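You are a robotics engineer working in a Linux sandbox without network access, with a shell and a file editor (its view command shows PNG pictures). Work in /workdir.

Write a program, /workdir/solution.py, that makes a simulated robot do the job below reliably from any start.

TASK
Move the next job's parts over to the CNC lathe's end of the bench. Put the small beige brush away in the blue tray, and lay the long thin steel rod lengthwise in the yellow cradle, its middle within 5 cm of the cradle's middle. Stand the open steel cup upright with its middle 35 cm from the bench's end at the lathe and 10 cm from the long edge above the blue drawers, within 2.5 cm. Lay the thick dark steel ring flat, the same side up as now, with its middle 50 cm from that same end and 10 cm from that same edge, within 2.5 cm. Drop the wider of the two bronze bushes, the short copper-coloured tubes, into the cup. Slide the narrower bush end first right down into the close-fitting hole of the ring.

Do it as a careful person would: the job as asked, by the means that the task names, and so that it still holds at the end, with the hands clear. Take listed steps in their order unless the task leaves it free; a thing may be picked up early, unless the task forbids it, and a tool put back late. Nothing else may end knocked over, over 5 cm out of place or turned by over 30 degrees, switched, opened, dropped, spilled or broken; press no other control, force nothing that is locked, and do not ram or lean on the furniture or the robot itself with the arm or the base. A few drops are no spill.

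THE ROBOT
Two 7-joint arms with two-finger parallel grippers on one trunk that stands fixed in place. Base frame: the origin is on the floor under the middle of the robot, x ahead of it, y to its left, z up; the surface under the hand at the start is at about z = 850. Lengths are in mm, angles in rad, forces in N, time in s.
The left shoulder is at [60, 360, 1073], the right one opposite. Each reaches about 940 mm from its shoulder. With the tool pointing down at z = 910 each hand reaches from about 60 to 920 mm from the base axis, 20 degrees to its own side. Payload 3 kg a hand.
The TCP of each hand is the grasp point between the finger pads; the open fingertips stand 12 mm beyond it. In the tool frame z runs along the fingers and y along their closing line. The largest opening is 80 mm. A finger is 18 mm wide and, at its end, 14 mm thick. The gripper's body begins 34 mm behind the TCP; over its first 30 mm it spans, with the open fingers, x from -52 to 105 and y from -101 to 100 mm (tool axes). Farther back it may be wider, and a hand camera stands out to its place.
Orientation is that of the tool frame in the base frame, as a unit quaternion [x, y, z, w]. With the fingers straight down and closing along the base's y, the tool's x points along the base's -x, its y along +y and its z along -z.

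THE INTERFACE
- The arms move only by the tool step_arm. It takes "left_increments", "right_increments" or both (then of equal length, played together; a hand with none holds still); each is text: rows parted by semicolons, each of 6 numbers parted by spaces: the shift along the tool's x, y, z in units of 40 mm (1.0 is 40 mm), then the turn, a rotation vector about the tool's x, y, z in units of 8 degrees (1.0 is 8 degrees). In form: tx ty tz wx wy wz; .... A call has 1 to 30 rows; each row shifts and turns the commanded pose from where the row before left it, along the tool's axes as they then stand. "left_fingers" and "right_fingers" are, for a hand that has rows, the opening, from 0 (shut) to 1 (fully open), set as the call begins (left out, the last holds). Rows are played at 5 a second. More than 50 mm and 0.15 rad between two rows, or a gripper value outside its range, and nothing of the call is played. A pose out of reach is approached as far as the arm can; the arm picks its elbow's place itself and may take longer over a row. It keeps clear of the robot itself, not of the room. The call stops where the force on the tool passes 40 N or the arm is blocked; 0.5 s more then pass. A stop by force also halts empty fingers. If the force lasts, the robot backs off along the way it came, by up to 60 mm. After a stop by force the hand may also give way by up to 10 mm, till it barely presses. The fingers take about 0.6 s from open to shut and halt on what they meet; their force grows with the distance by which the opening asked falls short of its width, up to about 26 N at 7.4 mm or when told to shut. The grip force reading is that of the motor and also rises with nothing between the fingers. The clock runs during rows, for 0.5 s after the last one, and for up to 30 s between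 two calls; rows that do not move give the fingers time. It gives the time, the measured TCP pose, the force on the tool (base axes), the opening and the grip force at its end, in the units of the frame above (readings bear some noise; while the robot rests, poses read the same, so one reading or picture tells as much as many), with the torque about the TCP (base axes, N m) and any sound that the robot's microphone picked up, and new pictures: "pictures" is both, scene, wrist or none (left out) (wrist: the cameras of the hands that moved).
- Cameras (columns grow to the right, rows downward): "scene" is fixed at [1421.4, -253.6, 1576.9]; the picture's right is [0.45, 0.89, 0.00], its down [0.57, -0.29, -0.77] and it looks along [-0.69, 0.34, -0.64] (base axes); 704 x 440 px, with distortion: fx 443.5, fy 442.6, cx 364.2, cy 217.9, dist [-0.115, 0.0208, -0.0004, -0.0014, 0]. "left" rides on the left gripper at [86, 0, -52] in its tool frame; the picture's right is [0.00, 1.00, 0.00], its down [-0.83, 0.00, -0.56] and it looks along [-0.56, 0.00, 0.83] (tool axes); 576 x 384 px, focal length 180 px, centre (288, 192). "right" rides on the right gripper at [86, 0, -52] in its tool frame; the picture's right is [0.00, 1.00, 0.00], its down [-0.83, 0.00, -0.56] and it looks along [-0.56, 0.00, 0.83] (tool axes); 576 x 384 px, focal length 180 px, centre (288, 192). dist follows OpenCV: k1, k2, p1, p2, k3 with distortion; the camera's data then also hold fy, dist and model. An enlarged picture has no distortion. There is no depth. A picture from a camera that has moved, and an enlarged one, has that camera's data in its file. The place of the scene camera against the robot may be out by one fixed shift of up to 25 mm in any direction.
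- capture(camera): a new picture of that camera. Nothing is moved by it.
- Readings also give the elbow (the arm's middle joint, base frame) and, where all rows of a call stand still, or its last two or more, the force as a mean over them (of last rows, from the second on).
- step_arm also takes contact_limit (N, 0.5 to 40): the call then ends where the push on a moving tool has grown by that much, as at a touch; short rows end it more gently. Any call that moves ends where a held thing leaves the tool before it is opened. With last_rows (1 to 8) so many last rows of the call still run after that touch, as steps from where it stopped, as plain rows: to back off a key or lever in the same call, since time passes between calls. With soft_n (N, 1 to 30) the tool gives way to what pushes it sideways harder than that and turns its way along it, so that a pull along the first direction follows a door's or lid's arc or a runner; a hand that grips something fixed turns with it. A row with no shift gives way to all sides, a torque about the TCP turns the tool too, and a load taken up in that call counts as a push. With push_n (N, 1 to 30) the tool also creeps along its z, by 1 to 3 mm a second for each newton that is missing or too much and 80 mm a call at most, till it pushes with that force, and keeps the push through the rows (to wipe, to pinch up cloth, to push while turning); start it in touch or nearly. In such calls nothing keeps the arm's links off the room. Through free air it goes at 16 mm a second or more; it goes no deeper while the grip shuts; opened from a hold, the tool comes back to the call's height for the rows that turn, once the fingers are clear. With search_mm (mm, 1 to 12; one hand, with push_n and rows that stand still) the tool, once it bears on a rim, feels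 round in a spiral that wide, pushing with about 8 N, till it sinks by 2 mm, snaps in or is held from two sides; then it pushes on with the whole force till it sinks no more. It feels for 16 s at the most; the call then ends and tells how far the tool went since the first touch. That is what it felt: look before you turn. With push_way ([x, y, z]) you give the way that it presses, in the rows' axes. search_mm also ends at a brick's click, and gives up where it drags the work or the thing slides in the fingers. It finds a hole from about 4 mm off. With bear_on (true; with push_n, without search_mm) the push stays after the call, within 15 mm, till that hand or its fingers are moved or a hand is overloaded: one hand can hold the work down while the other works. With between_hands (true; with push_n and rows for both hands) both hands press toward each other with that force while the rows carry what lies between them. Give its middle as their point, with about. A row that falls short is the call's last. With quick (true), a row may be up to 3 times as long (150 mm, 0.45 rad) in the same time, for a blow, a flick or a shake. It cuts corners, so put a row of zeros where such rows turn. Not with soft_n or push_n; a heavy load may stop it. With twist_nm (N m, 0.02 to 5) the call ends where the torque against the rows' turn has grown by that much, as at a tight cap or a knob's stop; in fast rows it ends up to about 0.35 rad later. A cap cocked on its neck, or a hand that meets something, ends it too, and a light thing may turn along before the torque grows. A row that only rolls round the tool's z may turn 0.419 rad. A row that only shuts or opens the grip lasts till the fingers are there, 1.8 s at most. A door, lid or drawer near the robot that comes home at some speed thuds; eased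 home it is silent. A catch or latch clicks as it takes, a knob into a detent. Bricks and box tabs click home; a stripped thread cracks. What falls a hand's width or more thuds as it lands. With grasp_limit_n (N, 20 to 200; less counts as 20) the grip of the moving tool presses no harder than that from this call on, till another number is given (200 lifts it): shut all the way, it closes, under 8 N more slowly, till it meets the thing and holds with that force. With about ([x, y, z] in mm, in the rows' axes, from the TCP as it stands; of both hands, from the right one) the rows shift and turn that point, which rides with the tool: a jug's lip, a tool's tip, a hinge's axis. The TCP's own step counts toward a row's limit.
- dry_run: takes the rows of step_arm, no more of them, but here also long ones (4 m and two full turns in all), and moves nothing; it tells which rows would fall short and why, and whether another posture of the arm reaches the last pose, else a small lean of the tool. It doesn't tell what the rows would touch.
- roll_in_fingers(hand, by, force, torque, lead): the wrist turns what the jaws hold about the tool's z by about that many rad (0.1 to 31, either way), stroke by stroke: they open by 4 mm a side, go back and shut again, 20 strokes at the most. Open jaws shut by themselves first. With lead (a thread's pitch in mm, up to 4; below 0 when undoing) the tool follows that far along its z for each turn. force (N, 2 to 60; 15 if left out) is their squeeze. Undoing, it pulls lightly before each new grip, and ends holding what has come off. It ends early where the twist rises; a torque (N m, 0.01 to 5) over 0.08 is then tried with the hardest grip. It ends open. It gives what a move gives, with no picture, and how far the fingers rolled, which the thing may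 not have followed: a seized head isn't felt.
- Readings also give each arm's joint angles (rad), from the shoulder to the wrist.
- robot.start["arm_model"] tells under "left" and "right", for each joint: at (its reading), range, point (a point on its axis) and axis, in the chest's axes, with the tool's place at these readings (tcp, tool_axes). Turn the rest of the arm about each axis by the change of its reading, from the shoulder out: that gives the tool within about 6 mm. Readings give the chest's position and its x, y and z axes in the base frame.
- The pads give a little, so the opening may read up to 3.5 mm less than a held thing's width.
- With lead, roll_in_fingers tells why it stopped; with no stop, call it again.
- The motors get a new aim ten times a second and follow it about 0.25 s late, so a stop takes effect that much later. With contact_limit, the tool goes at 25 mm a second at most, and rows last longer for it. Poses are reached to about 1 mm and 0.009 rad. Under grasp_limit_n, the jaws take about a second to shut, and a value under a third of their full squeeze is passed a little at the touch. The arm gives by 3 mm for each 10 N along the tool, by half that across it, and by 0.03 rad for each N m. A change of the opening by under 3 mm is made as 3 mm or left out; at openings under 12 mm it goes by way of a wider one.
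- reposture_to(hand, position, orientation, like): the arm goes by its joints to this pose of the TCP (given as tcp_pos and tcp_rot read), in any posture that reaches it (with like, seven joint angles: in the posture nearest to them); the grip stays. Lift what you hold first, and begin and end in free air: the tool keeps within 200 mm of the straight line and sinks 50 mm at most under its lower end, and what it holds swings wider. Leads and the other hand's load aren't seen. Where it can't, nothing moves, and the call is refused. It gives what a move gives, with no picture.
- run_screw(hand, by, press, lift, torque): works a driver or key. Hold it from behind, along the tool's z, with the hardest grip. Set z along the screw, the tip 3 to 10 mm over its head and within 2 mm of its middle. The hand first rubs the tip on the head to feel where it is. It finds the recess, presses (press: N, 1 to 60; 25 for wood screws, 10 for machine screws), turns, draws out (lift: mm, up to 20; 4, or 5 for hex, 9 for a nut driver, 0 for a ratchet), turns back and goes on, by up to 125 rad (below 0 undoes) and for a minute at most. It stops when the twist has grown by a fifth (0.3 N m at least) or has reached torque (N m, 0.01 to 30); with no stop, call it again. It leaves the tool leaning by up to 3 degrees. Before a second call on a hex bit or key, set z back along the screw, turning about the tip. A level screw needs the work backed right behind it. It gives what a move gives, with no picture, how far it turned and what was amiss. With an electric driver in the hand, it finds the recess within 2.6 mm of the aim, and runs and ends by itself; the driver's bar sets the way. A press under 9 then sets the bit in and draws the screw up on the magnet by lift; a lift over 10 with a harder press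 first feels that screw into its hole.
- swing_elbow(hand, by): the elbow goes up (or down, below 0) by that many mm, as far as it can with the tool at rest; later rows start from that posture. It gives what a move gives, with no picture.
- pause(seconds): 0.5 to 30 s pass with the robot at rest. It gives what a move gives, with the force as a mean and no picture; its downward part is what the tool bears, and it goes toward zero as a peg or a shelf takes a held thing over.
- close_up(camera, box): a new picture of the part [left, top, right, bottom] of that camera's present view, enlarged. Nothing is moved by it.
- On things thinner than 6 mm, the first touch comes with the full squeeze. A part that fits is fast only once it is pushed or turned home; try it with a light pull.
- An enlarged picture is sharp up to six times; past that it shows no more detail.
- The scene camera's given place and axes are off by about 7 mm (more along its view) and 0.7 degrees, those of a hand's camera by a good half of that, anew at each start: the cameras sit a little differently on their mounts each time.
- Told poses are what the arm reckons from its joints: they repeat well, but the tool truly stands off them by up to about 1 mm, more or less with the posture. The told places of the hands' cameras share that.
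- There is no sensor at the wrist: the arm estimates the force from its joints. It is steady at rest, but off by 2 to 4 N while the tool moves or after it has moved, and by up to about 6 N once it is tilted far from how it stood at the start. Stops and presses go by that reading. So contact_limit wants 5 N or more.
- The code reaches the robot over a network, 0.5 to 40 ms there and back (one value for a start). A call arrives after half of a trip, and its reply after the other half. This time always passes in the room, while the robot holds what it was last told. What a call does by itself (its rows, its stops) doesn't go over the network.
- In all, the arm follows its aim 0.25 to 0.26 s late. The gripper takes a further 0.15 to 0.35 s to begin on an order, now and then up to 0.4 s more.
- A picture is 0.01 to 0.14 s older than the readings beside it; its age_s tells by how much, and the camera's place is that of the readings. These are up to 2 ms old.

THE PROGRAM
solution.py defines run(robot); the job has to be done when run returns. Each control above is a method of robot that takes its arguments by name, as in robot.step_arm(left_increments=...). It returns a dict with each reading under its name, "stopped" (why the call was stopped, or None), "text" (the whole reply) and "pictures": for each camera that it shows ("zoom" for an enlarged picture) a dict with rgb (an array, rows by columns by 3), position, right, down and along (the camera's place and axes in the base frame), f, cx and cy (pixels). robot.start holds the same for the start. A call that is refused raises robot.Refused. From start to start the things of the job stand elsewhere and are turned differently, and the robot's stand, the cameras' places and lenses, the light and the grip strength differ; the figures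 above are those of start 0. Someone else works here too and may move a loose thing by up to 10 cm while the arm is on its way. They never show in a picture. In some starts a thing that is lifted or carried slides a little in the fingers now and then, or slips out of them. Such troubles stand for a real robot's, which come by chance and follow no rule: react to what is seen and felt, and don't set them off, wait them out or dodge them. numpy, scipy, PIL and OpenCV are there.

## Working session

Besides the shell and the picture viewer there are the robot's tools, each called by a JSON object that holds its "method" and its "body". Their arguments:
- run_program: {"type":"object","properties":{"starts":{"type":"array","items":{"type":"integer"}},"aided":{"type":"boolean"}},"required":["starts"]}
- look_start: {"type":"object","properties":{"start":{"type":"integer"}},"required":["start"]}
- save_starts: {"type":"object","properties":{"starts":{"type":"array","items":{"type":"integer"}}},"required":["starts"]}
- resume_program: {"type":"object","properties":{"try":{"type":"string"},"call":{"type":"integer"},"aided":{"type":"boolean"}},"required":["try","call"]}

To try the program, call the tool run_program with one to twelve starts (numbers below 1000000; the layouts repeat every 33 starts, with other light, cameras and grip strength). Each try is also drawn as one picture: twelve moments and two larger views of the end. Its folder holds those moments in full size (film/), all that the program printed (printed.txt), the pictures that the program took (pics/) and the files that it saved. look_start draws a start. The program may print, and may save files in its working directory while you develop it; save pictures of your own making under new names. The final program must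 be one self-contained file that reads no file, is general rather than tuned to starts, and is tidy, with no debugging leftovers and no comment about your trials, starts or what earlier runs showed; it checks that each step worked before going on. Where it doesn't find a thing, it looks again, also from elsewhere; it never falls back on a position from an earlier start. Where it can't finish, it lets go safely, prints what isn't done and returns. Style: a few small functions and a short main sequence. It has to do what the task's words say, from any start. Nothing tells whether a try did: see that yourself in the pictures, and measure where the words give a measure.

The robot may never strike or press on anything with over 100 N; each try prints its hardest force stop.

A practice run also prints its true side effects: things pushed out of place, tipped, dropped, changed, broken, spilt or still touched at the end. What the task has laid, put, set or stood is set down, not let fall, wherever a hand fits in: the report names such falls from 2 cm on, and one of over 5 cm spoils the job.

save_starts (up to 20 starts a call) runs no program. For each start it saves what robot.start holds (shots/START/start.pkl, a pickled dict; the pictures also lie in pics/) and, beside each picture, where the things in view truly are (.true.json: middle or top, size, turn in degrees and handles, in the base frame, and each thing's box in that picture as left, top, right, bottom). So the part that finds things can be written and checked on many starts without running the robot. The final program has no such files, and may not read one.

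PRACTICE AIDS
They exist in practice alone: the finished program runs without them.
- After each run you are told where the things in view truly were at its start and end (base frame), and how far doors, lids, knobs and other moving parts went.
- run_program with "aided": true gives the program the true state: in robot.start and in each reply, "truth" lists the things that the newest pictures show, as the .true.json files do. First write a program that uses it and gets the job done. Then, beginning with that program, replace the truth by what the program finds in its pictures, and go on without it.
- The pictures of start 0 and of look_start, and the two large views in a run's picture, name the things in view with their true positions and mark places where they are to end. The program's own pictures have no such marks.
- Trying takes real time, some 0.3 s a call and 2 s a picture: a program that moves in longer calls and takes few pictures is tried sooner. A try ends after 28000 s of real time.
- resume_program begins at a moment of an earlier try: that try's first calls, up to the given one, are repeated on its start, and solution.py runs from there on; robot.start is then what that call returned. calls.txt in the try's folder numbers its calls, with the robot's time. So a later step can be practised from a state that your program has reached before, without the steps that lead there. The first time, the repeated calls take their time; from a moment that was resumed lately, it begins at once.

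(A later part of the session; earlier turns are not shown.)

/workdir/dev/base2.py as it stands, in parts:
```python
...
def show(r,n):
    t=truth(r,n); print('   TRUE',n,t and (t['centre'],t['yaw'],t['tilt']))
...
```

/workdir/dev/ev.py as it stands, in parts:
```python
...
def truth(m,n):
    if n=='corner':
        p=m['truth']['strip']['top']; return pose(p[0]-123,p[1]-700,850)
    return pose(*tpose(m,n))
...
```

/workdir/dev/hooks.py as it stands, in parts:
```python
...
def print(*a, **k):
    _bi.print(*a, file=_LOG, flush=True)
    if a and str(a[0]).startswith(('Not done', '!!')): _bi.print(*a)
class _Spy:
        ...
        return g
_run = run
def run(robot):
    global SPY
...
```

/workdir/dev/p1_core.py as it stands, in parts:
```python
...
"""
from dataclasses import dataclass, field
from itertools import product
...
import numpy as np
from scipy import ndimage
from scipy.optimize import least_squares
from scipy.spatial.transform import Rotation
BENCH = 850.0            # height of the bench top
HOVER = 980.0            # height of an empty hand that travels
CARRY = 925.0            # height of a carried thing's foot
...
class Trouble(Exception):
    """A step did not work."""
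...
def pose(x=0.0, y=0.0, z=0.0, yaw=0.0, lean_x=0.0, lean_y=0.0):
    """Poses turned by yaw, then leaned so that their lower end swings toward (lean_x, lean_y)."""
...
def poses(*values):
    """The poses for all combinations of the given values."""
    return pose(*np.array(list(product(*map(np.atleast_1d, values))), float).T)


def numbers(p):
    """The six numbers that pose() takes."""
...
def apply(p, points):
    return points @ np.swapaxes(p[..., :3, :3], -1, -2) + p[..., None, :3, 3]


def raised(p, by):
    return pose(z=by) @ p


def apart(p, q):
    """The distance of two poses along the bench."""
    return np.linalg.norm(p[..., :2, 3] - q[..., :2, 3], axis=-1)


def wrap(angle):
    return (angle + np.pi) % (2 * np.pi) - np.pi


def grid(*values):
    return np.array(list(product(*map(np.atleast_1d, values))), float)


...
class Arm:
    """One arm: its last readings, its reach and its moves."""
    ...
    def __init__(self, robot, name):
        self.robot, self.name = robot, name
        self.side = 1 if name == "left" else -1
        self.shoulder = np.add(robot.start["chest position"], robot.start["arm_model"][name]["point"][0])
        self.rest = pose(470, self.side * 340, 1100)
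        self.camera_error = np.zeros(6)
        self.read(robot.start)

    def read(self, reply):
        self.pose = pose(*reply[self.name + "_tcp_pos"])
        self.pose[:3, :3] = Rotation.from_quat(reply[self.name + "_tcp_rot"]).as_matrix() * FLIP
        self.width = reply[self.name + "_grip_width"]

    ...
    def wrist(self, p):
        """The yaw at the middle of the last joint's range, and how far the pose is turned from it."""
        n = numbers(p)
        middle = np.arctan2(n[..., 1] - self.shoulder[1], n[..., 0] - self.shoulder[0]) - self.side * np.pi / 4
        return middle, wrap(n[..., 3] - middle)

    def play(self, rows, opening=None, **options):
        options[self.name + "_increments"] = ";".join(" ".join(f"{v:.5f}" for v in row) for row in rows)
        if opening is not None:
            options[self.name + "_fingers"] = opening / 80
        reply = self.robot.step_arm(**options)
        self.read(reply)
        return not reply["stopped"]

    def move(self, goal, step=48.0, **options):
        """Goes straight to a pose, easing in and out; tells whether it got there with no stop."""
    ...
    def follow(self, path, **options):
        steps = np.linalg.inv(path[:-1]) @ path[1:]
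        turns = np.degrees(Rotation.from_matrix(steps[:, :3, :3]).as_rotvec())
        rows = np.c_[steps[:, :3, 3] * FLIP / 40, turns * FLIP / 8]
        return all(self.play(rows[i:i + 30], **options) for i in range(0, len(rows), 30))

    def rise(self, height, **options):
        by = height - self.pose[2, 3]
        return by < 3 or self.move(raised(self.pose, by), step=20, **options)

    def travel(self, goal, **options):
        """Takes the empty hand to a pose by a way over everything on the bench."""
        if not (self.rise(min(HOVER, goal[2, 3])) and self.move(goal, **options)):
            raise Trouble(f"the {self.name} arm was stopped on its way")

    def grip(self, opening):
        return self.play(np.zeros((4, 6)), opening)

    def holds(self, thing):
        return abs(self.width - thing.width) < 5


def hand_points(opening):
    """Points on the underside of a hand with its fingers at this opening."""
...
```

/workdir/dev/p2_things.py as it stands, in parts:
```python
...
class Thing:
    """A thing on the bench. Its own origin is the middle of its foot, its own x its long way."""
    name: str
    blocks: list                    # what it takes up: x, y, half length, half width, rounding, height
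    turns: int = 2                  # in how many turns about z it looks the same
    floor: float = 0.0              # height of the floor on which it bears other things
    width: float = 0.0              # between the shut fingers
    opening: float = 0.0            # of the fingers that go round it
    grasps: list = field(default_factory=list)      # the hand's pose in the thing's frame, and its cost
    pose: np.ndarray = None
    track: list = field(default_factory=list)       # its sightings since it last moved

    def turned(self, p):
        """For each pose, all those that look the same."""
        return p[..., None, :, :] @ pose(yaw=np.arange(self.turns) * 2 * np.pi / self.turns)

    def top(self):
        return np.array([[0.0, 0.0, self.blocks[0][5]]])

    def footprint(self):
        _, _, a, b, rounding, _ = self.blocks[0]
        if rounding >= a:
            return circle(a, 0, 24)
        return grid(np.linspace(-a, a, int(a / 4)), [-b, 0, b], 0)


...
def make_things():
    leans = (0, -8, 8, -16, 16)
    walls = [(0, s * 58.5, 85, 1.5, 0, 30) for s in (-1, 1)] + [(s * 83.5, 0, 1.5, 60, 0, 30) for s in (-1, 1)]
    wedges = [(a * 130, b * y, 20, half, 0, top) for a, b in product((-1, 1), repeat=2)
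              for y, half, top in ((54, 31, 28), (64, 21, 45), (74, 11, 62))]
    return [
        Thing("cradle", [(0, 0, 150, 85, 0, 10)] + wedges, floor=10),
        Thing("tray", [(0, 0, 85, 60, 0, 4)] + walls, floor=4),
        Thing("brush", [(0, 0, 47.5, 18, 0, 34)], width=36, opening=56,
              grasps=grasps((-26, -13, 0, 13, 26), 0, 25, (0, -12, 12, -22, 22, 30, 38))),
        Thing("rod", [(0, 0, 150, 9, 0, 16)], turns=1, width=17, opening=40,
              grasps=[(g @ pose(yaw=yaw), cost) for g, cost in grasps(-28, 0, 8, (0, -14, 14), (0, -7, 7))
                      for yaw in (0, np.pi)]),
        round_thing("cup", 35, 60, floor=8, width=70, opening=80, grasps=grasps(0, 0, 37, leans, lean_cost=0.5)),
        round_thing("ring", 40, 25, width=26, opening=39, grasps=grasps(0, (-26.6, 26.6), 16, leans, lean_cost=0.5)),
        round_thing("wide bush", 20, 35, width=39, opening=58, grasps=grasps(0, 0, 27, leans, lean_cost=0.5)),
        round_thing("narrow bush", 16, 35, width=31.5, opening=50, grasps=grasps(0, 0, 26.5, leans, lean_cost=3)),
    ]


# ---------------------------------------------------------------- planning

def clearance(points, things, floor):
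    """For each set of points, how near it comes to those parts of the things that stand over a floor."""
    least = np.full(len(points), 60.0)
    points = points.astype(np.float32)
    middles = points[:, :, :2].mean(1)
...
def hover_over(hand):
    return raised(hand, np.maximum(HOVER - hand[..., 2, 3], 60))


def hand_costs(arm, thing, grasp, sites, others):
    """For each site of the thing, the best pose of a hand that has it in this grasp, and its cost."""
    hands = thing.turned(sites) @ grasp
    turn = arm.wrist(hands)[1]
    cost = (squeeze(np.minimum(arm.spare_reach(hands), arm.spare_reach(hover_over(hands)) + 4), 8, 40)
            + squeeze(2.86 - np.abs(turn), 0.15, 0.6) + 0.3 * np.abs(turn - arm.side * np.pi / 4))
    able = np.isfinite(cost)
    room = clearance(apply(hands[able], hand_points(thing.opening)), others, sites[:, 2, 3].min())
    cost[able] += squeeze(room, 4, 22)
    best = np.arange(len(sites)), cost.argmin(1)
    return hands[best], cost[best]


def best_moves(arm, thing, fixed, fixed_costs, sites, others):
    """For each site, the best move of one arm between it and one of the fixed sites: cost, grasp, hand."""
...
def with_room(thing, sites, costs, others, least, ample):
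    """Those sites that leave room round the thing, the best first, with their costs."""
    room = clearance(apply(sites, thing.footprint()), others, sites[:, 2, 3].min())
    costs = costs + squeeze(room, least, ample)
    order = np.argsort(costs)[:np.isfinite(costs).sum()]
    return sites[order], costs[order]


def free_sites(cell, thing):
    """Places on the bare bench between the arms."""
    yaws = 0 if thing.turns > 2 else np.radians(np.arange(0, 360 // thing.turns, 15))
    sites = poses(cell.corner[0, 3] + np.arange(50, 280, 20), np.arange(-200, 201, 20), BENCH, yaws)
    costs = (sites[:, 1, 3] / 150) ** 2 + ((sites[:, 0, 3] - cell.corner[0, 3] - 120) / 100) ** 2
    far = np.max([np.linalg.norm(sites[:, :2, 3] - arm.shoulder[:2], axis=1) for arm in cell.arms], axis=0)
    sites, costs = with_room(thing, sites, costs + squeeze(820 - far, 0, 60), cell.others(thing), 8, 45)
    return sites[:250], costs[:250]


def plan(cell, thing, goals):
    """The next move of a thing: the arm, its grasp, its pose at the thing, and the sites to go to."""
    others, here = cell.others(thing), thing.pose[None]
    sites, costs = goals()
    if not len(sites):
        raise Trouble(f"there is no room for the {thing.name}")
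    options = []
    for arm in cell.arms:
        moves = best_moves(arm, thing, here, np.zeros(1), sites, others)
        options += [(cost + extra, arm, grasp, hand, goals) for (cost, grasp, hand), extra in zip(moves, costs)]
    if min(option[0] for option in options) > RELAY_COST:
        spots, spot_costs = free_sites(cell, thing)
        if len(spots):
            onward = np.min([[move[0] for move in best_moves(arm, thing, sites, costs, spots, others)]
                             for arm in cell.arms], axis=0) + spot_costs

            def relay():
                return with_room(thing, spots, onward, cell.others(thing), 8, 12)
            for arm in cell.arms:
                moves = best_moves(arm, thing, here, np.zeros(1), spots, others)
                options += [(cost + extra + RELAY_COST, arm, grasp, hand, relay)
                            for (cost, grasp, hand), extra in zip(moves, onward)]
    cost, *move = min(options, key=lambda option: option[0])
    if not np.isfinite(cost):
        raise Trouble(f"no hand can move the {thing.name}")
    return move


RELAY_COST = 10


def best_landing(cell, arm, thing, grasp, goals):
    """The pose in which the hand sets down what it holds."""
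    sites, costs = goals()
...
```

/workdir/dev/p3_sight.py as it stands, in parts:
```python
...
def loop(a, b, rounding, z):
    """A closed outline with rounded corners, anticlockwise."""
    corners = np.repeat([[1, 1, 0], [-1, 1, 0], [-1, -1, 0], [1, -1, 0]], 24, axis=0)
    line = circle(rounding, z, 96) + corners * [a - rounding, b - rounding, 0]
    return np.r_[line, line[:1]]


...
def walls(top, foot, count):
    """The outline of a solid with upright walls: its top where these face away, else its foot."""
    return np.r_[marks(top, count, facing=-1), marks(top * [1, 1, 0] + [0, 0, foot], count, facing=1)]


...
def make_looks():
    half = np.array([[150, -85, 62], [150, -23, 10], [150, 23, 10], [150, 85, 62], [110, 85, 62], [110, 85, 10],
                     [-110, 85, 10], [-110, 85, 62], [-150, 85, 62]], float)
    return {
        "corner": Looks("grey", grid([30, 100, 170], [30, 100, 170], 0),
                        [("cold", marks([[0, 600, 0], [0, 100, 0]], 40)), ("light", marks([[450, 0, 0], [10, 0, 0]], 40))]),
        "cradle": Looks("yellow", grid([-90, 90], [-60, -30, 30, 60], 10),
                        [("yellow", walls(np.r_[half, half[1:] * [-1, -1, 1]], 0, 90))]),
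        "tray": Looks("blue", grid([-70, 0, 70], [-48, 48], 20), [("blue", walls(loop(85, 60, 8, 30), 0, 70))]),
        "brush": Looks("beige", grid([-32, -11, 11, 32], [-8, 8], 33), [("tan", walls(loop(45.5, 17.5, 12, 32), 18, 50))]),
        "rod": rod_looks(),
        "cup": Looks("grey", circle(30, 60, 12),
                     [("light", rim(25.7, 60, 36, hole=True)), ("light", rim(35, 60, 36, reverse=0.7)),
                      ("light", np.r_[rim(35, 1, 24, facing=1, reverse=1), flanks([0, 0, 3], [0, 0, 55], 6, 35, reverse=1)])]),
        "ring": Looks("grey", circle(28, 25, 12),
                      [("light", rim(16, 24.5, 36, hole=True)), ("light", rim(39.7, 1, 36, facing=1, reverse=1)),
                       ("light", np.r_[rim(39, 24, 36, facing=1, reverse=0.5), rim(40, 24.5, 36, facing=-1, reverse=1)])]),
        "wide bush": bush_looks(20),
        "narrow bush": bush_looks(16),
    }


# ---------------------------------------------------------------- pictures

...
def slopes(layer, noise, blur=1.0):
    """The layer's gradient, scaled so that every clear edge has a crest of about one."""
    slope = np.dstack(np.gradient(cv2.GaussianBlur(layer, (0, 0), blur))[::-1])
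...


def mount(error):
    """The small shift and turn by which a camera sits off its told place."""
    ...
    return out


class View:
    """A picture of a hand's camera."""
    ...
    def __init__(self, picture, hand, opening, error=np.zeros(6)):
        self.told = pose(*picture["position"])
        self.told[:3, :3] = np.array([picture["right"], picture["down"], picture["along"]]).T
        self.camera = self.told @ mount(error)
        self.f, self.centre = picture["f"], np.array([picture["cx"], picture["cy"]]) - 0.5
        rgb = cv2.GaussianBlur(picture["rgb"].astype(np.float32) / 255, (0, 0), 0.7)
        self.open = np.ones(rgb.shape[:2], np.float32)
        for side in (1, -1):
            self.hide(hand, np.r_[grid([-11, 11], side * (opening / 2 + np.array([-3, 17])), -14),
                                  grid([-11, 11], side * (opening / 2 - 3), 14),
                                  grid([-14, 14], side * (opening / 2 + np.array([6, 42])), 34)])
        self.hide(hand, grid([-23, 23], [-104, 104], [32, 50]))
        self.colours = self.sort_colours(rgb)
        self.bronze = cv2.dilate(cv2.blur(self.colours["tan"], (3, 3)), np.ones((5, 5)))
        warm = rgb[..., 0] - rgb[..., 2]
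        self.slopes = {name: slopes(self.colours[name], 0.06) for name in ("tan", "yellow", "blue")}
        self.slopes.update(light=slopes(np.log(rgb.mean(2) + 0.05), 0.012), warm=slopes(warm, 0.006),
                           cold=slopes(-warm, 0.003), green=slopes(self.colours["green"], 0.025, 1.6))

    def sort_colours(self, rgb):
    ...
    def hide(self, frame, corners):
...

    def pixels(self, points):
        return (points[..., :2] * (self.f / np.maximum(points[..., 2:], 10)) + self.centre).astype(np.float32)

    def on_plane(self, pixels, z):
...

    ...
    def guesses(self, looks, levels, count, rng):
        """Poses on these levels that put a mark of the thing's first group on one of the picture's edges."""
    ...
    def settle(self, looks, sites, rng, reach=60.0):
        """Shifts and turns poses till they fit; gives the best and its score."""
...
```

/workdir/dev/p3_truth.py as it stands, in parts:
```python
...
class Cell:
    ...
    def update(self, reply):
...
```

```bash
cd /workdir; python3 - <<'E'
s=open('dev/p3_sight.py').read()
s=s.replace('walls(loop(45.5, 17.5, 12, 32), 18, 50)','walls(loop(47, 17.5, 13, 33), 17, 50)')
s=s.replace('''        self.slopes = {name: slopes(self.colours[name], 0.06) for name in ("tan", "yellow", "blue")}
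        self.slopes.update(light=slopes(np.log(rgb.mean(2) + 0.05), 0.012), warm=slopes(warm, 0.006),
                           cold=slopes(-warm, 0.003), green=slopes(self.colours["green"], 0.025, 1.6))
''','''        self.slopes = {name: slopes(self.colours[name], 0.03, 1.6) for name in ("tan", "yellow", "blue", "green")}
        self.slopes.update(light=slopes(np.log(rgb.mean(2) + 0.05), 0.012), warm=slopes(warm, 0.006),
                           cold=slopes(-warm, 0.003))
''')
s=s.replace('''    def pixels(self, points):''','''    def correct(self, error, point):
        """Takes over a better guess of the camera's error; gives the shift of a point that was seen."""
        old, self.camera = self.camera, self.told @ mount(error)
        return self.on_plane(self.pixels(apply(np.linalg.inv(old), point)), point[0, 2]) - point

    def pixels(self, points):''')
open('dev/p3_sight.py','w').write(s)
s=open('dev/p2_things.py').read()
s=s.replace("    pose: np.ndarray = None\n","    pose: np.ndarray = None         # where it was last seen or put\n    lost: bool = True               # whether it has to be looked for\n")
s=s.replace('''    def footprint(self):''','''    def box(self):
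        _, _, a, b, _, height = self.blocks[0]
        return grid([-a, a], [-b, b], [0, height])

    def footprint(self):''')
s=s.replace('''    costs = (sites[:, 1, 3] / 150)''','''    sites = sites[np.min([apart(sites, cell.corner @ place) for place in PLACES.values()], axis=0) > 110]
    costs = (sites[:, 1, 3] / 150)''')
s=s.replace('''

RELAY_COST = 10

''','\n')
s=s.replace('''# ---------------------------------------------------------------- planning
''','''# ---------------------------------------------------------------- planning

PLACES = {"cup": pose(100, 350), "ring": pose(100, 500)}      # from the long edge and from the lathe's end
RELAY_COST = 10

''')
open('dev/p2_things.py','w').write(s)
E
cat > dev/p3_cell.py <<'E'


# ---------------------------------------------------------------- the cell

class Cell:
    """The two arms, and what their cameras have shown of the bench."""
    HOSTS = {"wide bush": "cup", "narrow bush": "ring"}

    def __init__(self, robot):
        self.robot, self.rng = robot, np.random.default_rng(0)
        self.arms = self.left, self.right = Arm(robot, "left"), Arm(robot, "right")
        self.things = {thing.name: thing for thing in make_things()}
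        self.looks = make_looks()
        self.corner = None      # of the bench at the lathe: x runs from the long edge, y from the end
        self.tracks = []

    def others(self, thing):
        return [other for other in self.things.values() if other is not thing and other.pose is not None]

    def go(self, arm, goal, **options):
        """Takes an empty hand to a pose, with the other arm out of the way."""
        for other in self.arms:
            if other is not arm and apart(other.pose, other.rest) > 20:
                other.travel(other.rest)
        arm.travel(goal, **options)

    def view(self, arm):
        picture = self.robot.capture(camera=arm.name)["pictures"][arm.name]
        return View(picture, arm.pose, arm.width, arm.camera_error)

    def possible(self, thing, sites):
        """Which sites lie on the bench, at the height of what bears the thing there, and near where it was."""
        level = np.full(len(sites), BENCH)
        for other in self.others(thing):
            if other.name in ("cradle", "tray"):
                local = apply(np.linalg.inv(other.pose), sites[:, :3, 3])
                level[(np.abs(local[:, :2]) < other.blocks[0][2:4]).all(1)] += other.floor
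        corner = (500, -680) if self.corner is None else self.corner[:2, 3]
        good = (np.abs(sites[:, :2, 3] - corner - [260, 700]) < [270, 690]).all(1) & (np.abs(sites[:, 2, 3] - level) < 1)
        return good if thing.lost else good & (apart(sites, thing.pose) < 170)

    def fit(self, view, thing, sites, reach):
        """The pose near these sites that fits the picture best, and its score."""
        looks = self.looks[thing.name]
        if not len(sites):
            return None, 0
        site, score = view.settle(looks, sites[np.argsort(-view.score(looks, sites, 3)[0])[:200]], self.rng, reach)
        if thing.name == "rod":
            site, score = view.settle(looks, site @ poses(np.arange(-120, 121, 3), 0, 0, [0, np.pi]), self.rng, 15)
        return (site, score) if self.possible(thing, site[None])[0] else (None, 0)

    def fit_sunk(self, view, bush, host):
        """The same for a bush that is in the cup or the ring, where only its top shows."""
        play, heights = (np.arange(-7, 7.1, 0.7), host.floor) if host.floor else ([-1, 0, 1], np.arange(-3, 28, 0.5))
        sites = pose(*host.pose[:3, 3]) @ poses(play, play, heights)
        looks = self.looks[bush.name]
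        scores = view.score(replace(looks, edges=looks.edges[:2]), sites)[0]
        return sites[scores.argmax()], scores.max()

    def locate(self, view, thing):
        """The pose in which the picture shows a thing, with its score; that is 0 if it doesn't show."""
        found = [(None, 0)]
        if thing.pose is not None and view.score(self.looks[thing.name], thing.pose[None])[1][0] > 0.4:
            site, score = self.fit(view, thing, thing.pose[None], 15)
            found += [(site, score)] if score > 0.4 and apart(site, thing.pose) < 25 else []
        if found[-1][1] < 0.62:
            sites = view.guesses(self.looks[thing.name], BENCH + np.array([0, 0, 4, 10]), 30000, self.rng)
            site, score = self.fit(view, thing, sites[self.possible(thing, sites)], 60)
            found += [(site, score)] if score > max(0.48, found[-1][1] + 0.04) else []
        host = self.things.get(self.HOSTS.get(thing.name))
        if host and host.pose is not None:
            site, score = self.fit_sunk(view, thing, host)
            if score > 0.4 and (score > found[-1][1] or apart(found[-1][0], host.pose) < 40):
                found += [(site, score)]
        site, score = found[-1]
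        return (site, score) if score and np.linalg.norm(site[:3, 3] - view.camera[:3, 3]) < 520 else (None, 0)

    def look(self, arm, expected=None, held=None, grasp=None):
        """Takes a picture and notes where it shows things; an expected thing that doesn't show is lost."""
        view = self.view(arm)
        if held:
            view.hide(arm.pose @ np.linalg.inv(grasp), held.box())
        if expected:
            expected.lost = True
        seen = {}
        for thing in self.things.values():
            site, score = (None, 0) if thing is held else self.locate(view, thing)
            if score and not self.mistaken(view, thing, site, score):
                self.note(arm, view, thing, site, score)
                seen[thing] = score
        self.calibrate()
        for thing in seen:
            thing.pose = pose(*view.shift(arm.camera_error, apply(thing.pose, thing.top()))) @ thing.pose
        self.scores = {thing.name: round(float(score), 2) for thing, score in seen.items()}
        return seen

    def mistaken(self, view, thing, site, score):
        """Whether the other bush fits better in the place of this one."""
        return thing.name in self.HOSTS and apart(site, thing.pose if thing.pose is not None else pose()) > 15 and any(
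            view.settle(self.looks[name], site[None], self.rng, 8)[1] > score for name in self.HOSTS if name != thing.name)

    def note(self, arm, view, thing, site, score):
        """Keeps a sighting; those of round things also serve to calibrate the cameras."""
        if thing.pose is None or apart(site, thing.pose) > 20:
            thing.track = []
        thing.pose, thing.lost = site, False
        if thing.turns > 2 and score > 0.5 and site[2, 3] == BENCH:
            if not thing.track:
                self.tracks.append(thing.track)
            top = apply(site, thing.top())
            ray = apply(np.linalg.inv(view.camera), top)[0]
            doubt = 0.4 + 0.003 * (ray @ ray) / (view.camera[2, 3] - top[0, 2])
            thing.track.append((self.arms.index(arm), view.told, ray, top[0, 2], doubt))

    def calibrate(self):
        """Finds the cameras' errors with which all sightings of each round thing agree best."""
        tracks = [[np.array(part) for part in zip(*track)] for track in self.tracks if len(track) > 1]
        scale = np.array([2.2, 2.2, 5, 0.004, 0.004, 0.004])

        def misfits(errors):
            mounts = np.array([mount(error * scale) for error in errors.reshape(2, 6)])
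            out = [errors]
            for arm, told, ray, z, doubt in tracks:
                camera = told @ mounts[arm]
                ray = np.einsum("nij,nj->ni", camera[:, :3, :3], ray)
                place = camera[:, :2, 3] + ray[:, :2] * ((z - camera[:, 2, 3]) / ray[:, 2])[:, None]
                out.append(((place - np.average(place, 0, doubt ** -2)) / doubt[:, None]).ravel())
            return np.concatenate(out)
        errors = least_squares(misfits, np.ravel([arm.camera_error / scale for arm in self.arms]), loss="soft_l1").x
        self.left.camera_error, self.right.camera_error = errors.reshape(2, 6) * scale

    def survey(self):
        """Looks at the bench from several heights and sides, and finds its corner."""
        for arm, lookouts in ((self.left, [(630, 420, 1090, 0), (640, 150, 1000, 1.1), (630, 150, 1090, -0.3), (640, 150, 1000, -1.7)]),
                              (self.right, [(640, 0, 1000, 1.9), (630, -20, 1090, 0.3), (640, 0, 1000, -1.1)])):
            for lookout in lookouts:
                self.go(arm, pose(*lookout), opening=80)
                self.look(arm)
        for lookout in ((630, -300, 1070, 0), (640, -320, 1030, -0.5), (600, -280, 1110, -0.2)):
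            self.go(self.right, pose(*lookout))
            view, looks = self.view(self.right), self.looks["corner"]
            site, score = view.settle(looks, poses(np.arange(440, 680, 3), np.arange(-760, -440, 5), BENCH), self.rng, 10)
            if score > 0.55:
                self.corner, self.scores = site, score
                return
        raise Trouble("the bench's end was not found")

    def find(self, thing):
        """Looks for a lost thing: where it last was, then all along the bench."""
        places = [] if thing.pose is None else [(*thing.pose[:2, 3], z, turn) for z, turn in ((1010, 0), (1040, 1.4), (1000, -1.2))]
        places += [(x, y, 1050, turn) for turn in (0, 1.2) for y in (-250, 0, 200, 400, 600) for x in (620, 780)]
        for x, y, z, turn in places:
            if not thing.lost:
                return
            arm = min(self.arms, key=lambda arm: np.hypot(*(arm.shoulder[:2] - [x, y])))
            way = np.array([x, max(y, self.corner[1, 3] + 280)]) - arm.shoulder[:2]
            self.go(arm, pose(*(arm.shoulder[:2] + way * min(1, 700 / np.hypot(*way))), z,
                              np.arctan2(way[1], way[0]) - arm.side * turn), opening=80)
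            self.look(arm)
        if thing.lost:
            raise Trouble(f"the {thing.name} was not found")
E
python3 - <<'E'
s=open('/workdir/dev/p3_sight.py').read()
a=s.index('    def correct('); b=s.index('    def pixels(')
s=s[:a]+'''    def shift(self, error, point):
        """How far a point that was seen moves along its level with a better guess of the camera's error."""
        camera = self.told @ mount(error)
        ray = camera[:3, :3] @ apply(np.linalg.inv(self.camera), point)[0]
        return (camera[:3, 3] + ray * (point[0, 2] - camera[2, 3]) / ray[2] - point[0])[:2]

'''+s[b:]
open('/workdir/dev/p3_sight.py','w').write(s)
s=open('/workdir/dev/p1_core.py').read()
s=s.replace("import dataclass, field","import dataclass, field, replace").replace("from scipy import ndimage\n","")
open('/workdir/dev/p1_core.py','w').write(s)
E
cat > dev/p4_job.py <<'E'


# ---------------------------------------------------------------- handling

def lower(arm, goal, step=4.0):
    """Goes down till it touches; gives how far it stays over the goal."""
    for _ in range(3):
        height = arm.pose[2, 3]
        if arm.move(goal, step, contact_limit=6) or height - arm.pose[2, 3] < 2:
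            break
    return arm.pose[2, 3] - goal[2, 3]


def pick(cell, arm, thing, grasp, hand):
    """Looks at a thing from above, takes it and lifts it."""
    cell.go(arm, hover_over(hand), opening=thing.opening)
    cell.look(arm, thing)
    hands, costs = hand_costs(arm, thing, grasp, thing.pose[None], cell.others(thing))
    options = thing.turned(thing.pose) @ grasp if thing.turns <= 2 else pose(*(thing.pose - hand @ np.linalg.inv(grasp))[:3, 3])[None] @ hand
    nearest = options[np.abs(options - hand)[:, :3, :3].sum((1, 2)).argmin()]
    room = clearance(apply(nearest[None], hand_points(thing.opening)), cell.others(thing), thing.pose[2, 3])[0]
    if thing.lost or apart(nearest, hand) > 15 or np.abs(nearest - hand)[:3, :3].max() > 0.2 or room < 3:
        raise Trouble(f"the {thing.name} does not lie as it did")
    thing.track = []
    arm.move(raised(nearest, 45), step=20, contact_limit=10)
    if lower(arm, nearest, step=6) < 3:
        arm.grip(0)
        if arm.holds(thing):
            arm.rise(arm.pose[2, 3] + CARRY - thing.pose[2, 3])
    if not arm.holds(thing):
        raise Trouble(f"the {thing.name} is not in the hand")


def carry(cell, arm, thing, grasp, sites, host=None):
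    """Brings what the hand holds over its best site, as it looks from there; gives the hand's pose at the site."""
    for looks in range(4):
        hand = best_landing(cell, arm, thing, grasp, sites)
        over = raised(hand, CARRY - (hand @ np.linalg.inv(grasp))[2, 3])
        if looks and apart(over, arm.pose) < 8 and np.abs(over - arm.pose)[:3, :3].max() < 0.3:
            break
        arm.move(over, step=25)
        if not arm.holds(thing):
            raise Trouble(f"the {thing.name} slipped out")
        cell.look(arm, host, thing, grasp)
        if host and host.lost:
            raise Trouble(f"the {host.name} does not show")
    return hand


def let_go(arm, thing):
    arm.grip(min(thing.opening, arm.width + 12))


def set_down(cell, arm, thing, grasp, hand):
    arm.move(raised(hand, 25), step=15, contact_limit=10)
    gap = lower(arm, raised(hand, -4), step=3)
    print('   set down gap', round(gap - 4, 1))
    if gap > 20:
        raise Trouble(f"something is in the way of the {thing.name}")
    let_go(arm, thing)


def drop_in(cell, arm, bush, grasp, hand):
    arm.move(raised(hand, 12), step=15)
    if lower(arm, raised(hand, -14)) > 9:
        raise Trouble(f"the {bush.name} does not go in")
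    let_go(arm, bush)


def slide_in(cell, arm, bush, grasp, hand):
    """Dips the bush's edge into the hole, rights it against the hole's side, lowers it and presses it home."""
    ring = cell.things["ring"]

    def dipped(side, shift, depth, lean):
        edge = side * bush.blocks[0][2]
        return pose(0, edge + side * shift, -depth) @ pose(lean_y=-side * np.radians(lean)) @ pose(0, -edge) @ grasp
    ...
E
echo
```

```text
(no output)
```

```bash
cd /workdir; python3 - <<'E'
s=open('dev/p1_core.py').read()
s=s.replace('''    def holds(self, thing):
        return abs(self.width - thing.width) < 5
''','''    def holds(self):
        return self.shut and self.width > 4
''').replace('''            options[self.name + "_fingers"] = opening / 80
''','''            options[self.name + "_fingers"], self.shut = opening / 80, opening == 0
''').replace('''        self.camera_error = np.zeros(6)
''','''        self.camera_error = np.zeros(6)
        self.shut = False
''').replace("from dataclasses import","from contextlib import suppress\nfrom dataclasses import")
open('dev/p1_core.py','w').write(s)

s=open('dev/p2_things.py').read()
s=s.replace("    track: list","    blocked: list = field(default_factory=list)     # the poses that a hand could not get down to\n    track: list")
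s=s.replace('''    able = np.isfinite(cost)
''','''    for blocked in thing.blocked:
        cost += 15 * (np.abs(hands - blocked)[..., :3, :] < [0.4, 0.4, 0.4, 10]).all((-1, -2))
    able = np.isfinite(cost)
''')
a=s.index('def plan(')
s=s[:a]+'''def plan(cell, goal):
    """The next move toward a goal, or None: the arm, its grasp, its pose at the thing, and the goal of this move."""
    thing = goal.thing
    others, here = cell.others(thing), thing.pose[None]
    sites, costs = goal.sites()
    if not len(sites):
        return None
    options = []
    for arm in cell.arms:
        moves = best_moves(arm, thing, here, np.zeros(1), sites, others)
        options += [(cost + extra, arm, grasp, hand, goal) for (cost, grasp, hand), extra in zip(moves, costs)]
    spots, spot_costs = free_sites(cell, thing)
    if min(option[0] for option in options) > RELAY_COST and len(spots):
        onward = np.min([[move[0] for move in best_moves(arm, thing, sites, costs, spots, others)]
                         for arm in cell.arms], axis=0) + spot_costs
        relay = Goal(thing, lambda: with_room(thing, spots, onward, cell.others(thing), 8, 12))
        for arm in cell.arms:
            moves = best_moves(arm, thing, here, np.zeros(1), spots, others)
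            options += [(cost + extra + RELAY_COST, arm, grasp, hand, relay)
                        for (cost, grasp, hand), extra in zip(moves, onward)]
    cost, *move = min(options, key=lambda option: option[0])
    return move if np.isfinite(cost) else None


def aside(cell, thing):
    return Goal(thing, lambda: free_sites(cell, thing))


def plan_clearing(cell, goal):
    """The next move of a loose thing that is in the way of a goal."""
    for other in cell.others(goal.thing):
        if other.grasps and other is not goal.host:
            kept, other.pose = other.pose, None
            helps = plan(cell, goal)
            other.pose = kept
            move = helps and plan(cell, aside(cell, other))
            if move:
                return move
    raise Trouble(f"no hand can bring the {goal.thing.name} to its place")


def best_landing(cell, arm, grasp, goal):
    """The pose in which the hand sets down what it holds."""
    sites, costs = goal.sites()
    if len(sites):
        hands, hand_cost = hand_costs(arm, goal.thing, grasp, sites, cell.others(goal.thing))
        total = costs + hand_cost + 0.3 * np.abs(arm.wrist(hands)[1] - arm.wrist(arm.pose)[1])
        if np.isfinite(total.min()):
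            return hands[total.argmin()]
    raise Trouble(f"the {goal.thing.name} cannot be set down")
'''
s=s.replace('''RELAY_COST = 10

''','''RELAY_COST = 10


@dataclass
class Goal:
    """Where a thing is to go."""
    thing: Thing
    sites: callable                 # gives the poses that will do, with their costs
    reached: callable = None
    host: Thing = None              # what takes the thing up
    deliver: callable = None        # how it gets there, unless it is plainly set down

''')
open('dev/p2_things.py','w').write(s)

s=open('dev/p3_cell.py').read()
a=s.index('    def possible('); b=s.index('    def fit(')
s=s[:a]+'''    def level(self, thing, sites):
        """The height of what would bear a thing at each site."""
        level = np.full(len(sites), BENCH)
        for other in self.others(thing):
            if other.name in ("cradle", "tray"):
                local = apply(np.linalg.inv(other.pose), sites[:, :3, 3])
                level[(np.abs(local[:, :2]) < other.blocks[0][2:4]).all(1)] += other.floor
        return level

    def possible(self, thing, sites):
        """Which sites lie on the bench, at the right height, and near where the thing was."""
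        corner = (500, -680) if self.corner is None else self.corner[:2, 3]
        good = (np.abs(sites[:, :2, 3] - corner - [260, 770]) < [270, 620]).all(1)
        good &= np.abs(sites[:, 2, 3] - self.level(thing, sites)) < 1
        return good if thing.lost else good & (apart(sites, thing.pose) < 170)

    def expect(self, thing, site):
        """Notes where a thing should have come to rest."""
        x, y, _, yaw = numbers(site)[:4]
        thing.pose, thing.track = pose(x, y, self.level(thing, site[None])[0], yaw if thing.turns <= 2 else 0), []

'''+s[b:]
s=s.replace('''        thing.pose, thing.lost = site, False
''','''        if thing.turns > 2:
            site = pose(*site[:3, 3])
        elif thing.turns == 2 and thing.pose is not None and site[:2, 0] @ thing.pose[:2, 0] < 0:
            site = site @ pose(yaw=np.pi)
        thing.pose, thing.lost = site, False
''')
open('dev/p3_cell.py','w').write(s)
E
cat > dev/p4_job.py <<'E'


# ---------------------------------------------------------------- handling

def lower(arm, goal, step=4.0, force=6):
    """Goes down till it touches; gives how far it stays over the goal."""
    for _ in range(3):
        height = arm.pose[2, 3]
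        if arm.move(goal, step, contact_limit=force) or height - arm.pose[2, 3] < 2:
            break
    return arm.pose[2, 3] - goal[2, 3]


def aim(cell, arm, thing, hand):
    """Looks at a thing from above; gives the pose to take it in, or None if things no longer lie as planned."""
    planned = thing.pose
    cell.go(arm, hover_over(hand), opening=thing.opening)
    cell.look(arm, thing)
    moved = thing.pose @ np.linalg.inv(planned)
    room = clearance(apply(moved @ hand[None], hand_points(thing.opening)), cell.others(thing), thing.pose[2, 3])[0]
    if thing.lost or apart(thing.pose, planned) > 20 or abs(numbers(moved)[3]) > 0.2 or room < 3:
        return None
    return moved @ hand


def lift(arm, grasp):
    arm.rise(arm.pose[2, 3] + CARRY - (arm.pose @ np.linalg.inv(grasp))[2, 3])


def take(arm, thing, grasp, hand):
    if not arm.move(raised(hand, 45), step=20, contact_limit=10) or lower(arm, hand, step=6) > 3:
        thing.blocked.append(hand)
        raise Trouble(f"the hand does not get down to the {thing.name}")
    arm.grip(0)
    if abs(arm.width - thing.width) > 5:
        arm.grip(thing.opening)
        raise Trouble(f"the {thing.name} is not between the fingers")
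    lift(arm, grasp)


def carry(cell, arm, grasp, goal, landing=best_landing):
    """Brings what the hand holds over its best site, as it looks from there; gives the hand's pose at the site."""
    for looks in range(4):
        hand = landing(cell, arm, grasp, goal)
        over = raised(hand, CARRY - (hand @ np.linalg.inv(grasp))[2, 3])
        if looks and apart(over, arm.pose) < 10 and np.abs(over - arm.pose)[:3, :3].max() < 0.3:
            return hand
        if not (arm.holds() and arm.move(over, step=25) and arm.holds()):
            raise Trouble(f"the {goal.thing.name} was lost on the way")
        cell.look(arm, goal.host, goal.thing, grasp)
        if goal.host and goal.host.lost:
            raise Trouble(f"the {goal.host.name} does not show")
    return hand


def let_go(arm, thing):
    arm.grip(min(thing.opening, arm.width + 12))


def set_down(cell, arm, grasp, goal):
    hand = carry(cell, arm, grasp, goal)
    arm.move(raised(hand, 25), step=15, contact_limit=10)
    gap = lower(arm, raised(hand, -4), step=3)
    print('   set down gap', round(gap - 4, 1))
    if gap > 20:
        raise Trouble(f"something is in the way of the {goal.thing.name}")
    let_go(arm, goal.thing)


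def drop_in(cell, arm, grasp, goal):
    hand = carry(cell, arm, grasp, goal)
    if lower(arm, raised(hand, -14)) > 9:
        raise Trouble(f"the {goal.thing.name} does not go in")
    let_go(arm, goal.thing)


def dipped(side, shift, depth, lean):
    """The narrow bush in the frame of the hole's mouth, leaned by so many degrees about one edge of its foot."""
    return pose(0, side * (16 + shift), -depth) @ pose(lean_y=-side * np.radians(lean)) @ pose(0, -side * 16)


def best_dip(cell, arm, grasp, goal):
    """The cost of dipping the bush into its hole, the hand's upright pose at the mouth, and the side to lean to."""
    options = []
    for side in (1, -1):
        leaned = dipped(side, 0, 0, 18) @ grasp
        hands, costs = hand_costs(arm, goal.thing, leaned, goal.sites()[0], cell.others(goal.thing))
        options.append((costs[0], hands[0] @ np.linalg.inv(leaned) @ grasp, side))
    return min(options, key=lambda option: option[0])


def slide_in(cell, arm, grasp, goal):
    """Dips the bush's edge into the hole, rights the bush against the hole's side, lowers it and presses it home."""
    mouth = carry(cell, arm, grasp, goal, lambda *args: best_dip(*args)[1]) @ np.linalg.inv(grasp)
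    cost, _, side = best_dip(cell, arm, grasp, goal)
    if not np.isfinite(cost):
        raise Trouble("there is no room to lean the narrow bush")
    arm.move(mouth @ dipped(side, -3, -12, 18) @ grasp, step=15, contact_limit=10)
    touch = 8 - lower(arm, mouth @ dipped(side, -3, 8, 18) @ grasp, step=2.5)
    k = np.arange(25)
    arm.follow(mouth @ dipped(side, np.interp(k, [0, 7, 21], [-3, 1.5, 4]), touch + np.interp(k, [0, 7, 18, 24], [0, 1.5, 2.5, 6]),
                              np.interp(k, [7, 21], [18, 0])) @ grasp)
    gap = lower(arm, raised(arm.pose, (mouth @ grasp)[2, 3] - 15 - arm.pose[2, 3]), step=3)
    print('   slide touch', round(touch, 1), 'gap', round(gap, 1), 'side', side)
    if gap > 6 or not arm.holds():
        raise Trouble("the narrow bush does not go in")
    let_go(arm, goal.thing)
    press_home(arm, pose(*arm.pose[:2, 3], BENCH + goal.thing.top()[0, 2] + 12, numbers(arm.pose)[3]))


def press_home(arm, hand):
    arm.rise(hand[2, 3] + 22)
    arm.move(raised(hand, 22), opening=6)
    print('   press', round(lower(arm, raised(hand, -4), step=3, force=8) - 4, 1))


def put_aside(cell, arm, thing, grasp):
    """Lets go safely of what the hand holds."""
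    lift(arm, grasp)
    with suppress(Trouble):
        set_down(cell, arm, grasp, aside(cell, thing))
    if arm.holds():
        lower(arm, raised(arm.pose, BENCH - 4 - (arm.pose @ np.linalg.inv(grasp))[2, 3]))
        let_go(arm, thing)


def shift(cell, arm, grasp, hand, goal):
    """Makes one planned move of a thing, and looks where it has come to."""
    thing = goal.thing
    print(thing.name, arm.name, 'direct' if goal.reached else 'relay', numbers(hand).round(2), numbers(grasp).round(2))
    hand = aim(cell, arm, thing, hand)
    if hand is None:
        print('   replan')
        return
    try:
        take(arm, thing, grasp, hand)
        (goal.deliver or set_down)(cell, arm, grasp, goal)
    except Trouble as trouble:
        print(f"Trying again, as {trouble}.")
        if arm.holds():
            put_aside(cell, arm, thing, grasp)
    cell.expect(thing, arm.pose @ np.linalg.inv(grasp))
    arm.rise(HOVER)
    arm.grip(thing.opening)
    cell.look(arm, thing)


def bring(cell, goal):
    """Moves a thing, from hand to hand where it must, till it is seen at its goal; gives the number of moves."""
    for moves in range(12):
        for thing in filter(None, (goal.host, goal.thing)):
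            cell.find(thing)
        if goal.reached():
            return moves
        shift(cell, *(plan(cell, goal) or plan_clearing(cell, goal)))
    raise Trouble(f"the {goal.thing.name} does not get to its place")


# ---------------------------------------------------------------- the job

def within(thing, host):
    """The numbers of a thing's pose in another one's frame."""
    return numbers(np.linalg.inv(host.pose) @ thing.pose)


def brush_in_tray(cell, brush, tray):
    def sites():
        local = poses(np.arange(-54, 55, 9), np.arange(-32, 33, 8), tray.floor, np.radians(np.arange(0, 180, 12)))
        local = local[(np.abs(apply(local, brush.footprint())[..., :2]) < [82, 57]).all((1, 2))]
        return with_room(brush, tray.pose @ local, apart(local, pose()) / 50, cell.others(brush), 5, 14)

    def reached():
        x, y = within(brush, tray)[:2]
        return abs(x) < 66 and abs(y) < 42
    return Goal(brush, sites, reached, tray)


def rod_in_cradle(rod, cradle):
    def sites():
        along, roll = grid((0, 7, 14, 21), np.radians((0, -5, 5, -10, 10, -16, 16))).T
        local = pose(along, 0, cradle.floor + 8, 0, 0, roll) @ pose(z=-8)
        return np.concatenate(cradle.turned(cradle.pose)[:, None] @ local), np.tile(abs(along - 7) / 10 + 12 * abs(roll), 2)

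    def reached():
        x, y, _, yaw = within(rod, cradle)[:4]
        return np.hypot(x, y) < 38 and abs(y) < 18 and abs(np.sin(yaw)) < 0.1
    return Goal(rod, sites, reached, cradle)


def on_its_place(cell, thing):
    place, play = cell.corner @ PLACES[thing.name], poses((-6, 0, 6), (-6, 0, 6))
    return Goal(thing, lambda: with_room(thing, place @ play, apart(play, pose()), cell.others(thing), 3, 10),
                lambda: apart(thing.pose, place) < 17)


def bush_in(bush, host, deliver):
    return Goal(bush, lambda: (raised(host.pose, host.top()[0, 2])[None], np.zeros(1)),
                lambda: apart(bush.pose, host.pose) < 14 and bush.pose[2, 3] < BENCH + 9, host, deliver)


def work(cell):
    """Goes through the job, and again till a fresh look shows all of it done; gives what isn't done."""
    cradle, tray, brush, rod, cup, ring, wide, narrow = cell.things.values()
    goals = [brush_in_tray(cell, brush, tray), rod_in_cradle(rod, cradle), on_its_place(cell, cup),
             on_its_place(cell, ring), bush_in(wide, cup, drop_in), bush_in(narrow, ring, slide_in)]
    for _ in range(3):
        moves, troubles = 0, []
        for goal in goals:
            try:
                moves += bring(cell, goal)
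            except Trouble as trouble:
                troubles.append(trouble)
        if not moves:
            break
        for thing in cell.things.values():
            thing.lost = True
    return troubles


def run(robot):
    cell = Cell(robot)
    try:
        cell.survey()
        troubles = work(cell)
        for arm in cell.arms:
            arm.travel(arm.rest)
    except (Trouble, robot.Refused) as trouble:
        troubles = [trouble]
    for trouble in troubles:
        print("Not done:", trouble)
E
python3 - <<'E'
s=open('/workdir/dev/hooks.py').read()
s=s.replace("_run = run\n",'''def _true(n):
    t = SPY.truth.get(n)
    if t:
        p = t.get('centre') or t['top']
        return pose(p[0], p[1], t.get('foot_top_z', [850])[0], np.radians(t['yaw'])), t.get('tilt', 0), p
    return None, 0, None
_look = Cell.look
def _look2(self, arm, expected=None, held=None, grasp=None):
    seen = _look(self, arm, expected, held, grasp)
    out = []
    for th in self.things.values():
        T, tilt, c = _true(th.name)
        tag = th.name[:4]
        if th is held:
            if T is not None: out.append('HELD %s tilt %s w %.1f' % ((np.linalg.inv(arm.pose) @ np.r_[c, 1] - np.linalg.inv(grasp) @ np.r_[th.top()[0] / 2, 1])[:3].round(1), tilt, arm.width))
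        elif T is None:
            if th is expected: out.append('%s %s %s' % (tag.upper(), self.scores.get(th.name), numbers(th.pose)[:4].round(1)))
        elif th.pose is not None:
            e = numbers(np.linalg.inv(T) @ th.pose); bad = np.linalg.norm(e[:3]) > 12 or (th.turns < 3 and abs(wrap(e[3] * th.turns)) > .2)
            if th is expected or bad: out.append('%s %s %s%s' % (tag.upper() if th is expected else tag, self.scores.get(th.name), e[:3 if th.turns > 2 else 4].round(1), ' tilt %s' % tilt if tilt else ''))
    print('    [%d] look %s' % (SPY.n, arm.name[0]), ' | '.join(out))
    return seen
Cell.look = _look2
_survey = Cell.survey
def _survey2(self):
    _survey(self); p = SPY.truth.get('strip', {}).get('top')
    print('corner', numbers(self.corner)[[0, 1, 3]].round(3), self.scores, p and (p[0] - 123, p[1] - 700))
Cell.survey = _survey2
_run = run
''')
s=s.replace("('Not done', '!!')","('Not done', '!!', 'Trying')")
open('/workdir/dev/hooks.py','w').write(s)
E
cat > dev/build.sh <<'E'
#!/bin/bash
cd /workdir; cat dev/p1_core.py dev/p2_things.py dev/p3_sight.py dev/p3_cell.py dev/p4_job.py "$@" > solution.py; python3 -m pyflakes solution.py 2>/dev/null; python3 -c "import ast;ast.parse(open('solution.py').read())"
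E
chmod +x dev/build.sh; dev/build.sh dev/hooks.py; cat dev/plan_test.py; export OMP_NUM_THREADS=1 OPENBLAS_NUM_THREADS=1; python3 dev/replay.py "()" 2>&1 | tail -30
```

```text
import pickle,json,sys,time,numpy as np
np.set_printoptions(suppress=True, linewidth=200)
src=''.join(open('dev/'+f).read() for f in ['p1_core.py','p2_things.py','p3_truth.py','p4_job.py'])
exec(src)
class R: pass
def bring(cell, thing, goals, is_there, deliver=None):
    for k in range(4):
        t=time.time()
        arm, grasp, hand, sites = plan(cell, thing, goals)
        arm.pose=hand
        land=best_landing(cell,arm,thing,grasp,sites)
        cl=[clearance(apply(h[None],hand_points(thing.opening)),cell.others(thing),(h@np.linalg.inv(grasp))[2,3])[0] for h in (hand,land)]
        out.append('%s %s lean%d cl %d/%d re %d/%d'%(thing.name[:4],arm.name[0],np.degrees(np.linalg.norm(numbers(land)[4:])),*cl,arm.spare_reach(hand),arm.spare_reach(land))+(' %.0fs'%(time.time()-t) if time.time()-t>3 else ''))
        thing.pose=pose(*numbers(land@np.linalg.inv(grasp))[:4])
        if sites is goals: break
for s in map(int,sys.argv[1:]):
    r=R(); r.start=pickle.load(open(f'shots/{s}/start.pkl','rb'))
    r.start['truth']=sum((json.load(open(f'shots/{s}/pics/000_{c}.true.json'))['things'] for c in ['scene','left','right']),[])
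    out=[]; Cell.survey=lambda s:0; Arm.travel=lambda *a:0
    run(r); print(s,' | '.join(out))
  8 rod [ 2.6 -3.7  0.   3.1] 0.52
  brus [-1.4 -1. ] 0.79 | cup [ 0.3 -0.5] 0.57 | ring [0.1 0.4] 0.74 | narr [ 0.3 -0.1] 0.79 | rod [1.8 0.4] 0.56 t=17
38
  3 brush [-1.9  5.3  0.  -0.1] 0.79
  brus [-1.1 -0.6] 0.81 | cup [0.4 0.4] 0.66 | ring [ 0.6 -0.1] 0.61 | narr [0.2 0.3] 0.83 | rod [2.9 0.1] 0.66 t=18
39
  brus [-0.2 -1.1] 0.84 | cup [0.2 0.4] 0.57 | ring [-0.7 -0. ] 0.72 | narr [0.2 0.4] 0.81 | rod [-0.2 -1.1] 0.59 t=19
40
  10 rod [-24.1  -1.    0.    0. ] 0.44
  brus [0.5 0.8] 0.83 | cup [-0.1  0.1] 0.58 | ring [-0.5  0.3] 0.65 | narr [-0.1  0.2] 0.81 | rod [1.8 0.8] 0.6 t=16
41
  0 ring [12.9  6.   0.   1.9] 0.66
  brus [0.2 0.8] 0.76 | cup [ 0.  -0.2] 0.58 | ring [ 1.4 -0.4] 0.76 | narr [ 0.3 -0.6] 0.84 | rod [2.6 0.1] 0.58 t=20
42
  brus [ 0.2 -1.1] 0.8 | cup [-0.5  0.7] 0.53 | ring [0.7 0.6] 0.71 | narr [0.1 0.3] 0.8 | rod [1.  0.8] 0.7 t=19
44
  1 narrow bush [  0.2 -18.5   0.    0.1] 0.6
  brus [ 1.6 -1.5] 0.85 | cup [0.8 0.3] 0.58 | ring [ 0.3 -0.7] 0.68 | narr [ 0.5 -0.3] 0.81 | rod [ 0.8 -3.8] 0.51 t=20
47
  11 brush [-0.8 -6.3  0.   2.9] 0.45
  brus [ 0.2 -0.1] 0.82 | cup [0.1 0.2] 0.58 | ring [-0.6  0. ] 0.69 | narr [-0.9  0.2] 0.81 | rod [2.4 0.5] 0.58 t=19
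48
  12 brush [-0.2  4.2  0.   3. ] 0.79
  brus [1.1 1. ] 0.74 | cup [ 0.8 -0.3] 0.59 | ring [ 0.  -0.1] 0.77 | narr [-1.8 -0.5] 0.64 | rod [ 1.2 -0. ] 0.53 t=18
49
  4 rod [25.9  0.6  0.   0. ] 0.49
  8 rod [-16.   -1.8   0.    3.1] 0.4
  brus [-0.5  0.9] 0.85 | cup [ 0.7 -0.5] 0.55 | ring [-0.2  0.3] 0.67 | narr [ 0.  -0.3] 0.84 | rod [1.3 1.6] 0.56 t=17
51
  brus [ 0.7 -0.2] 0.7 | cup [0.1 0.3] 0.58 | ring [-0.1  1.2] 0.6 | narr [0.6 0.6] 0.82 | rod [1.6 0.4] 0.54 t=18
```

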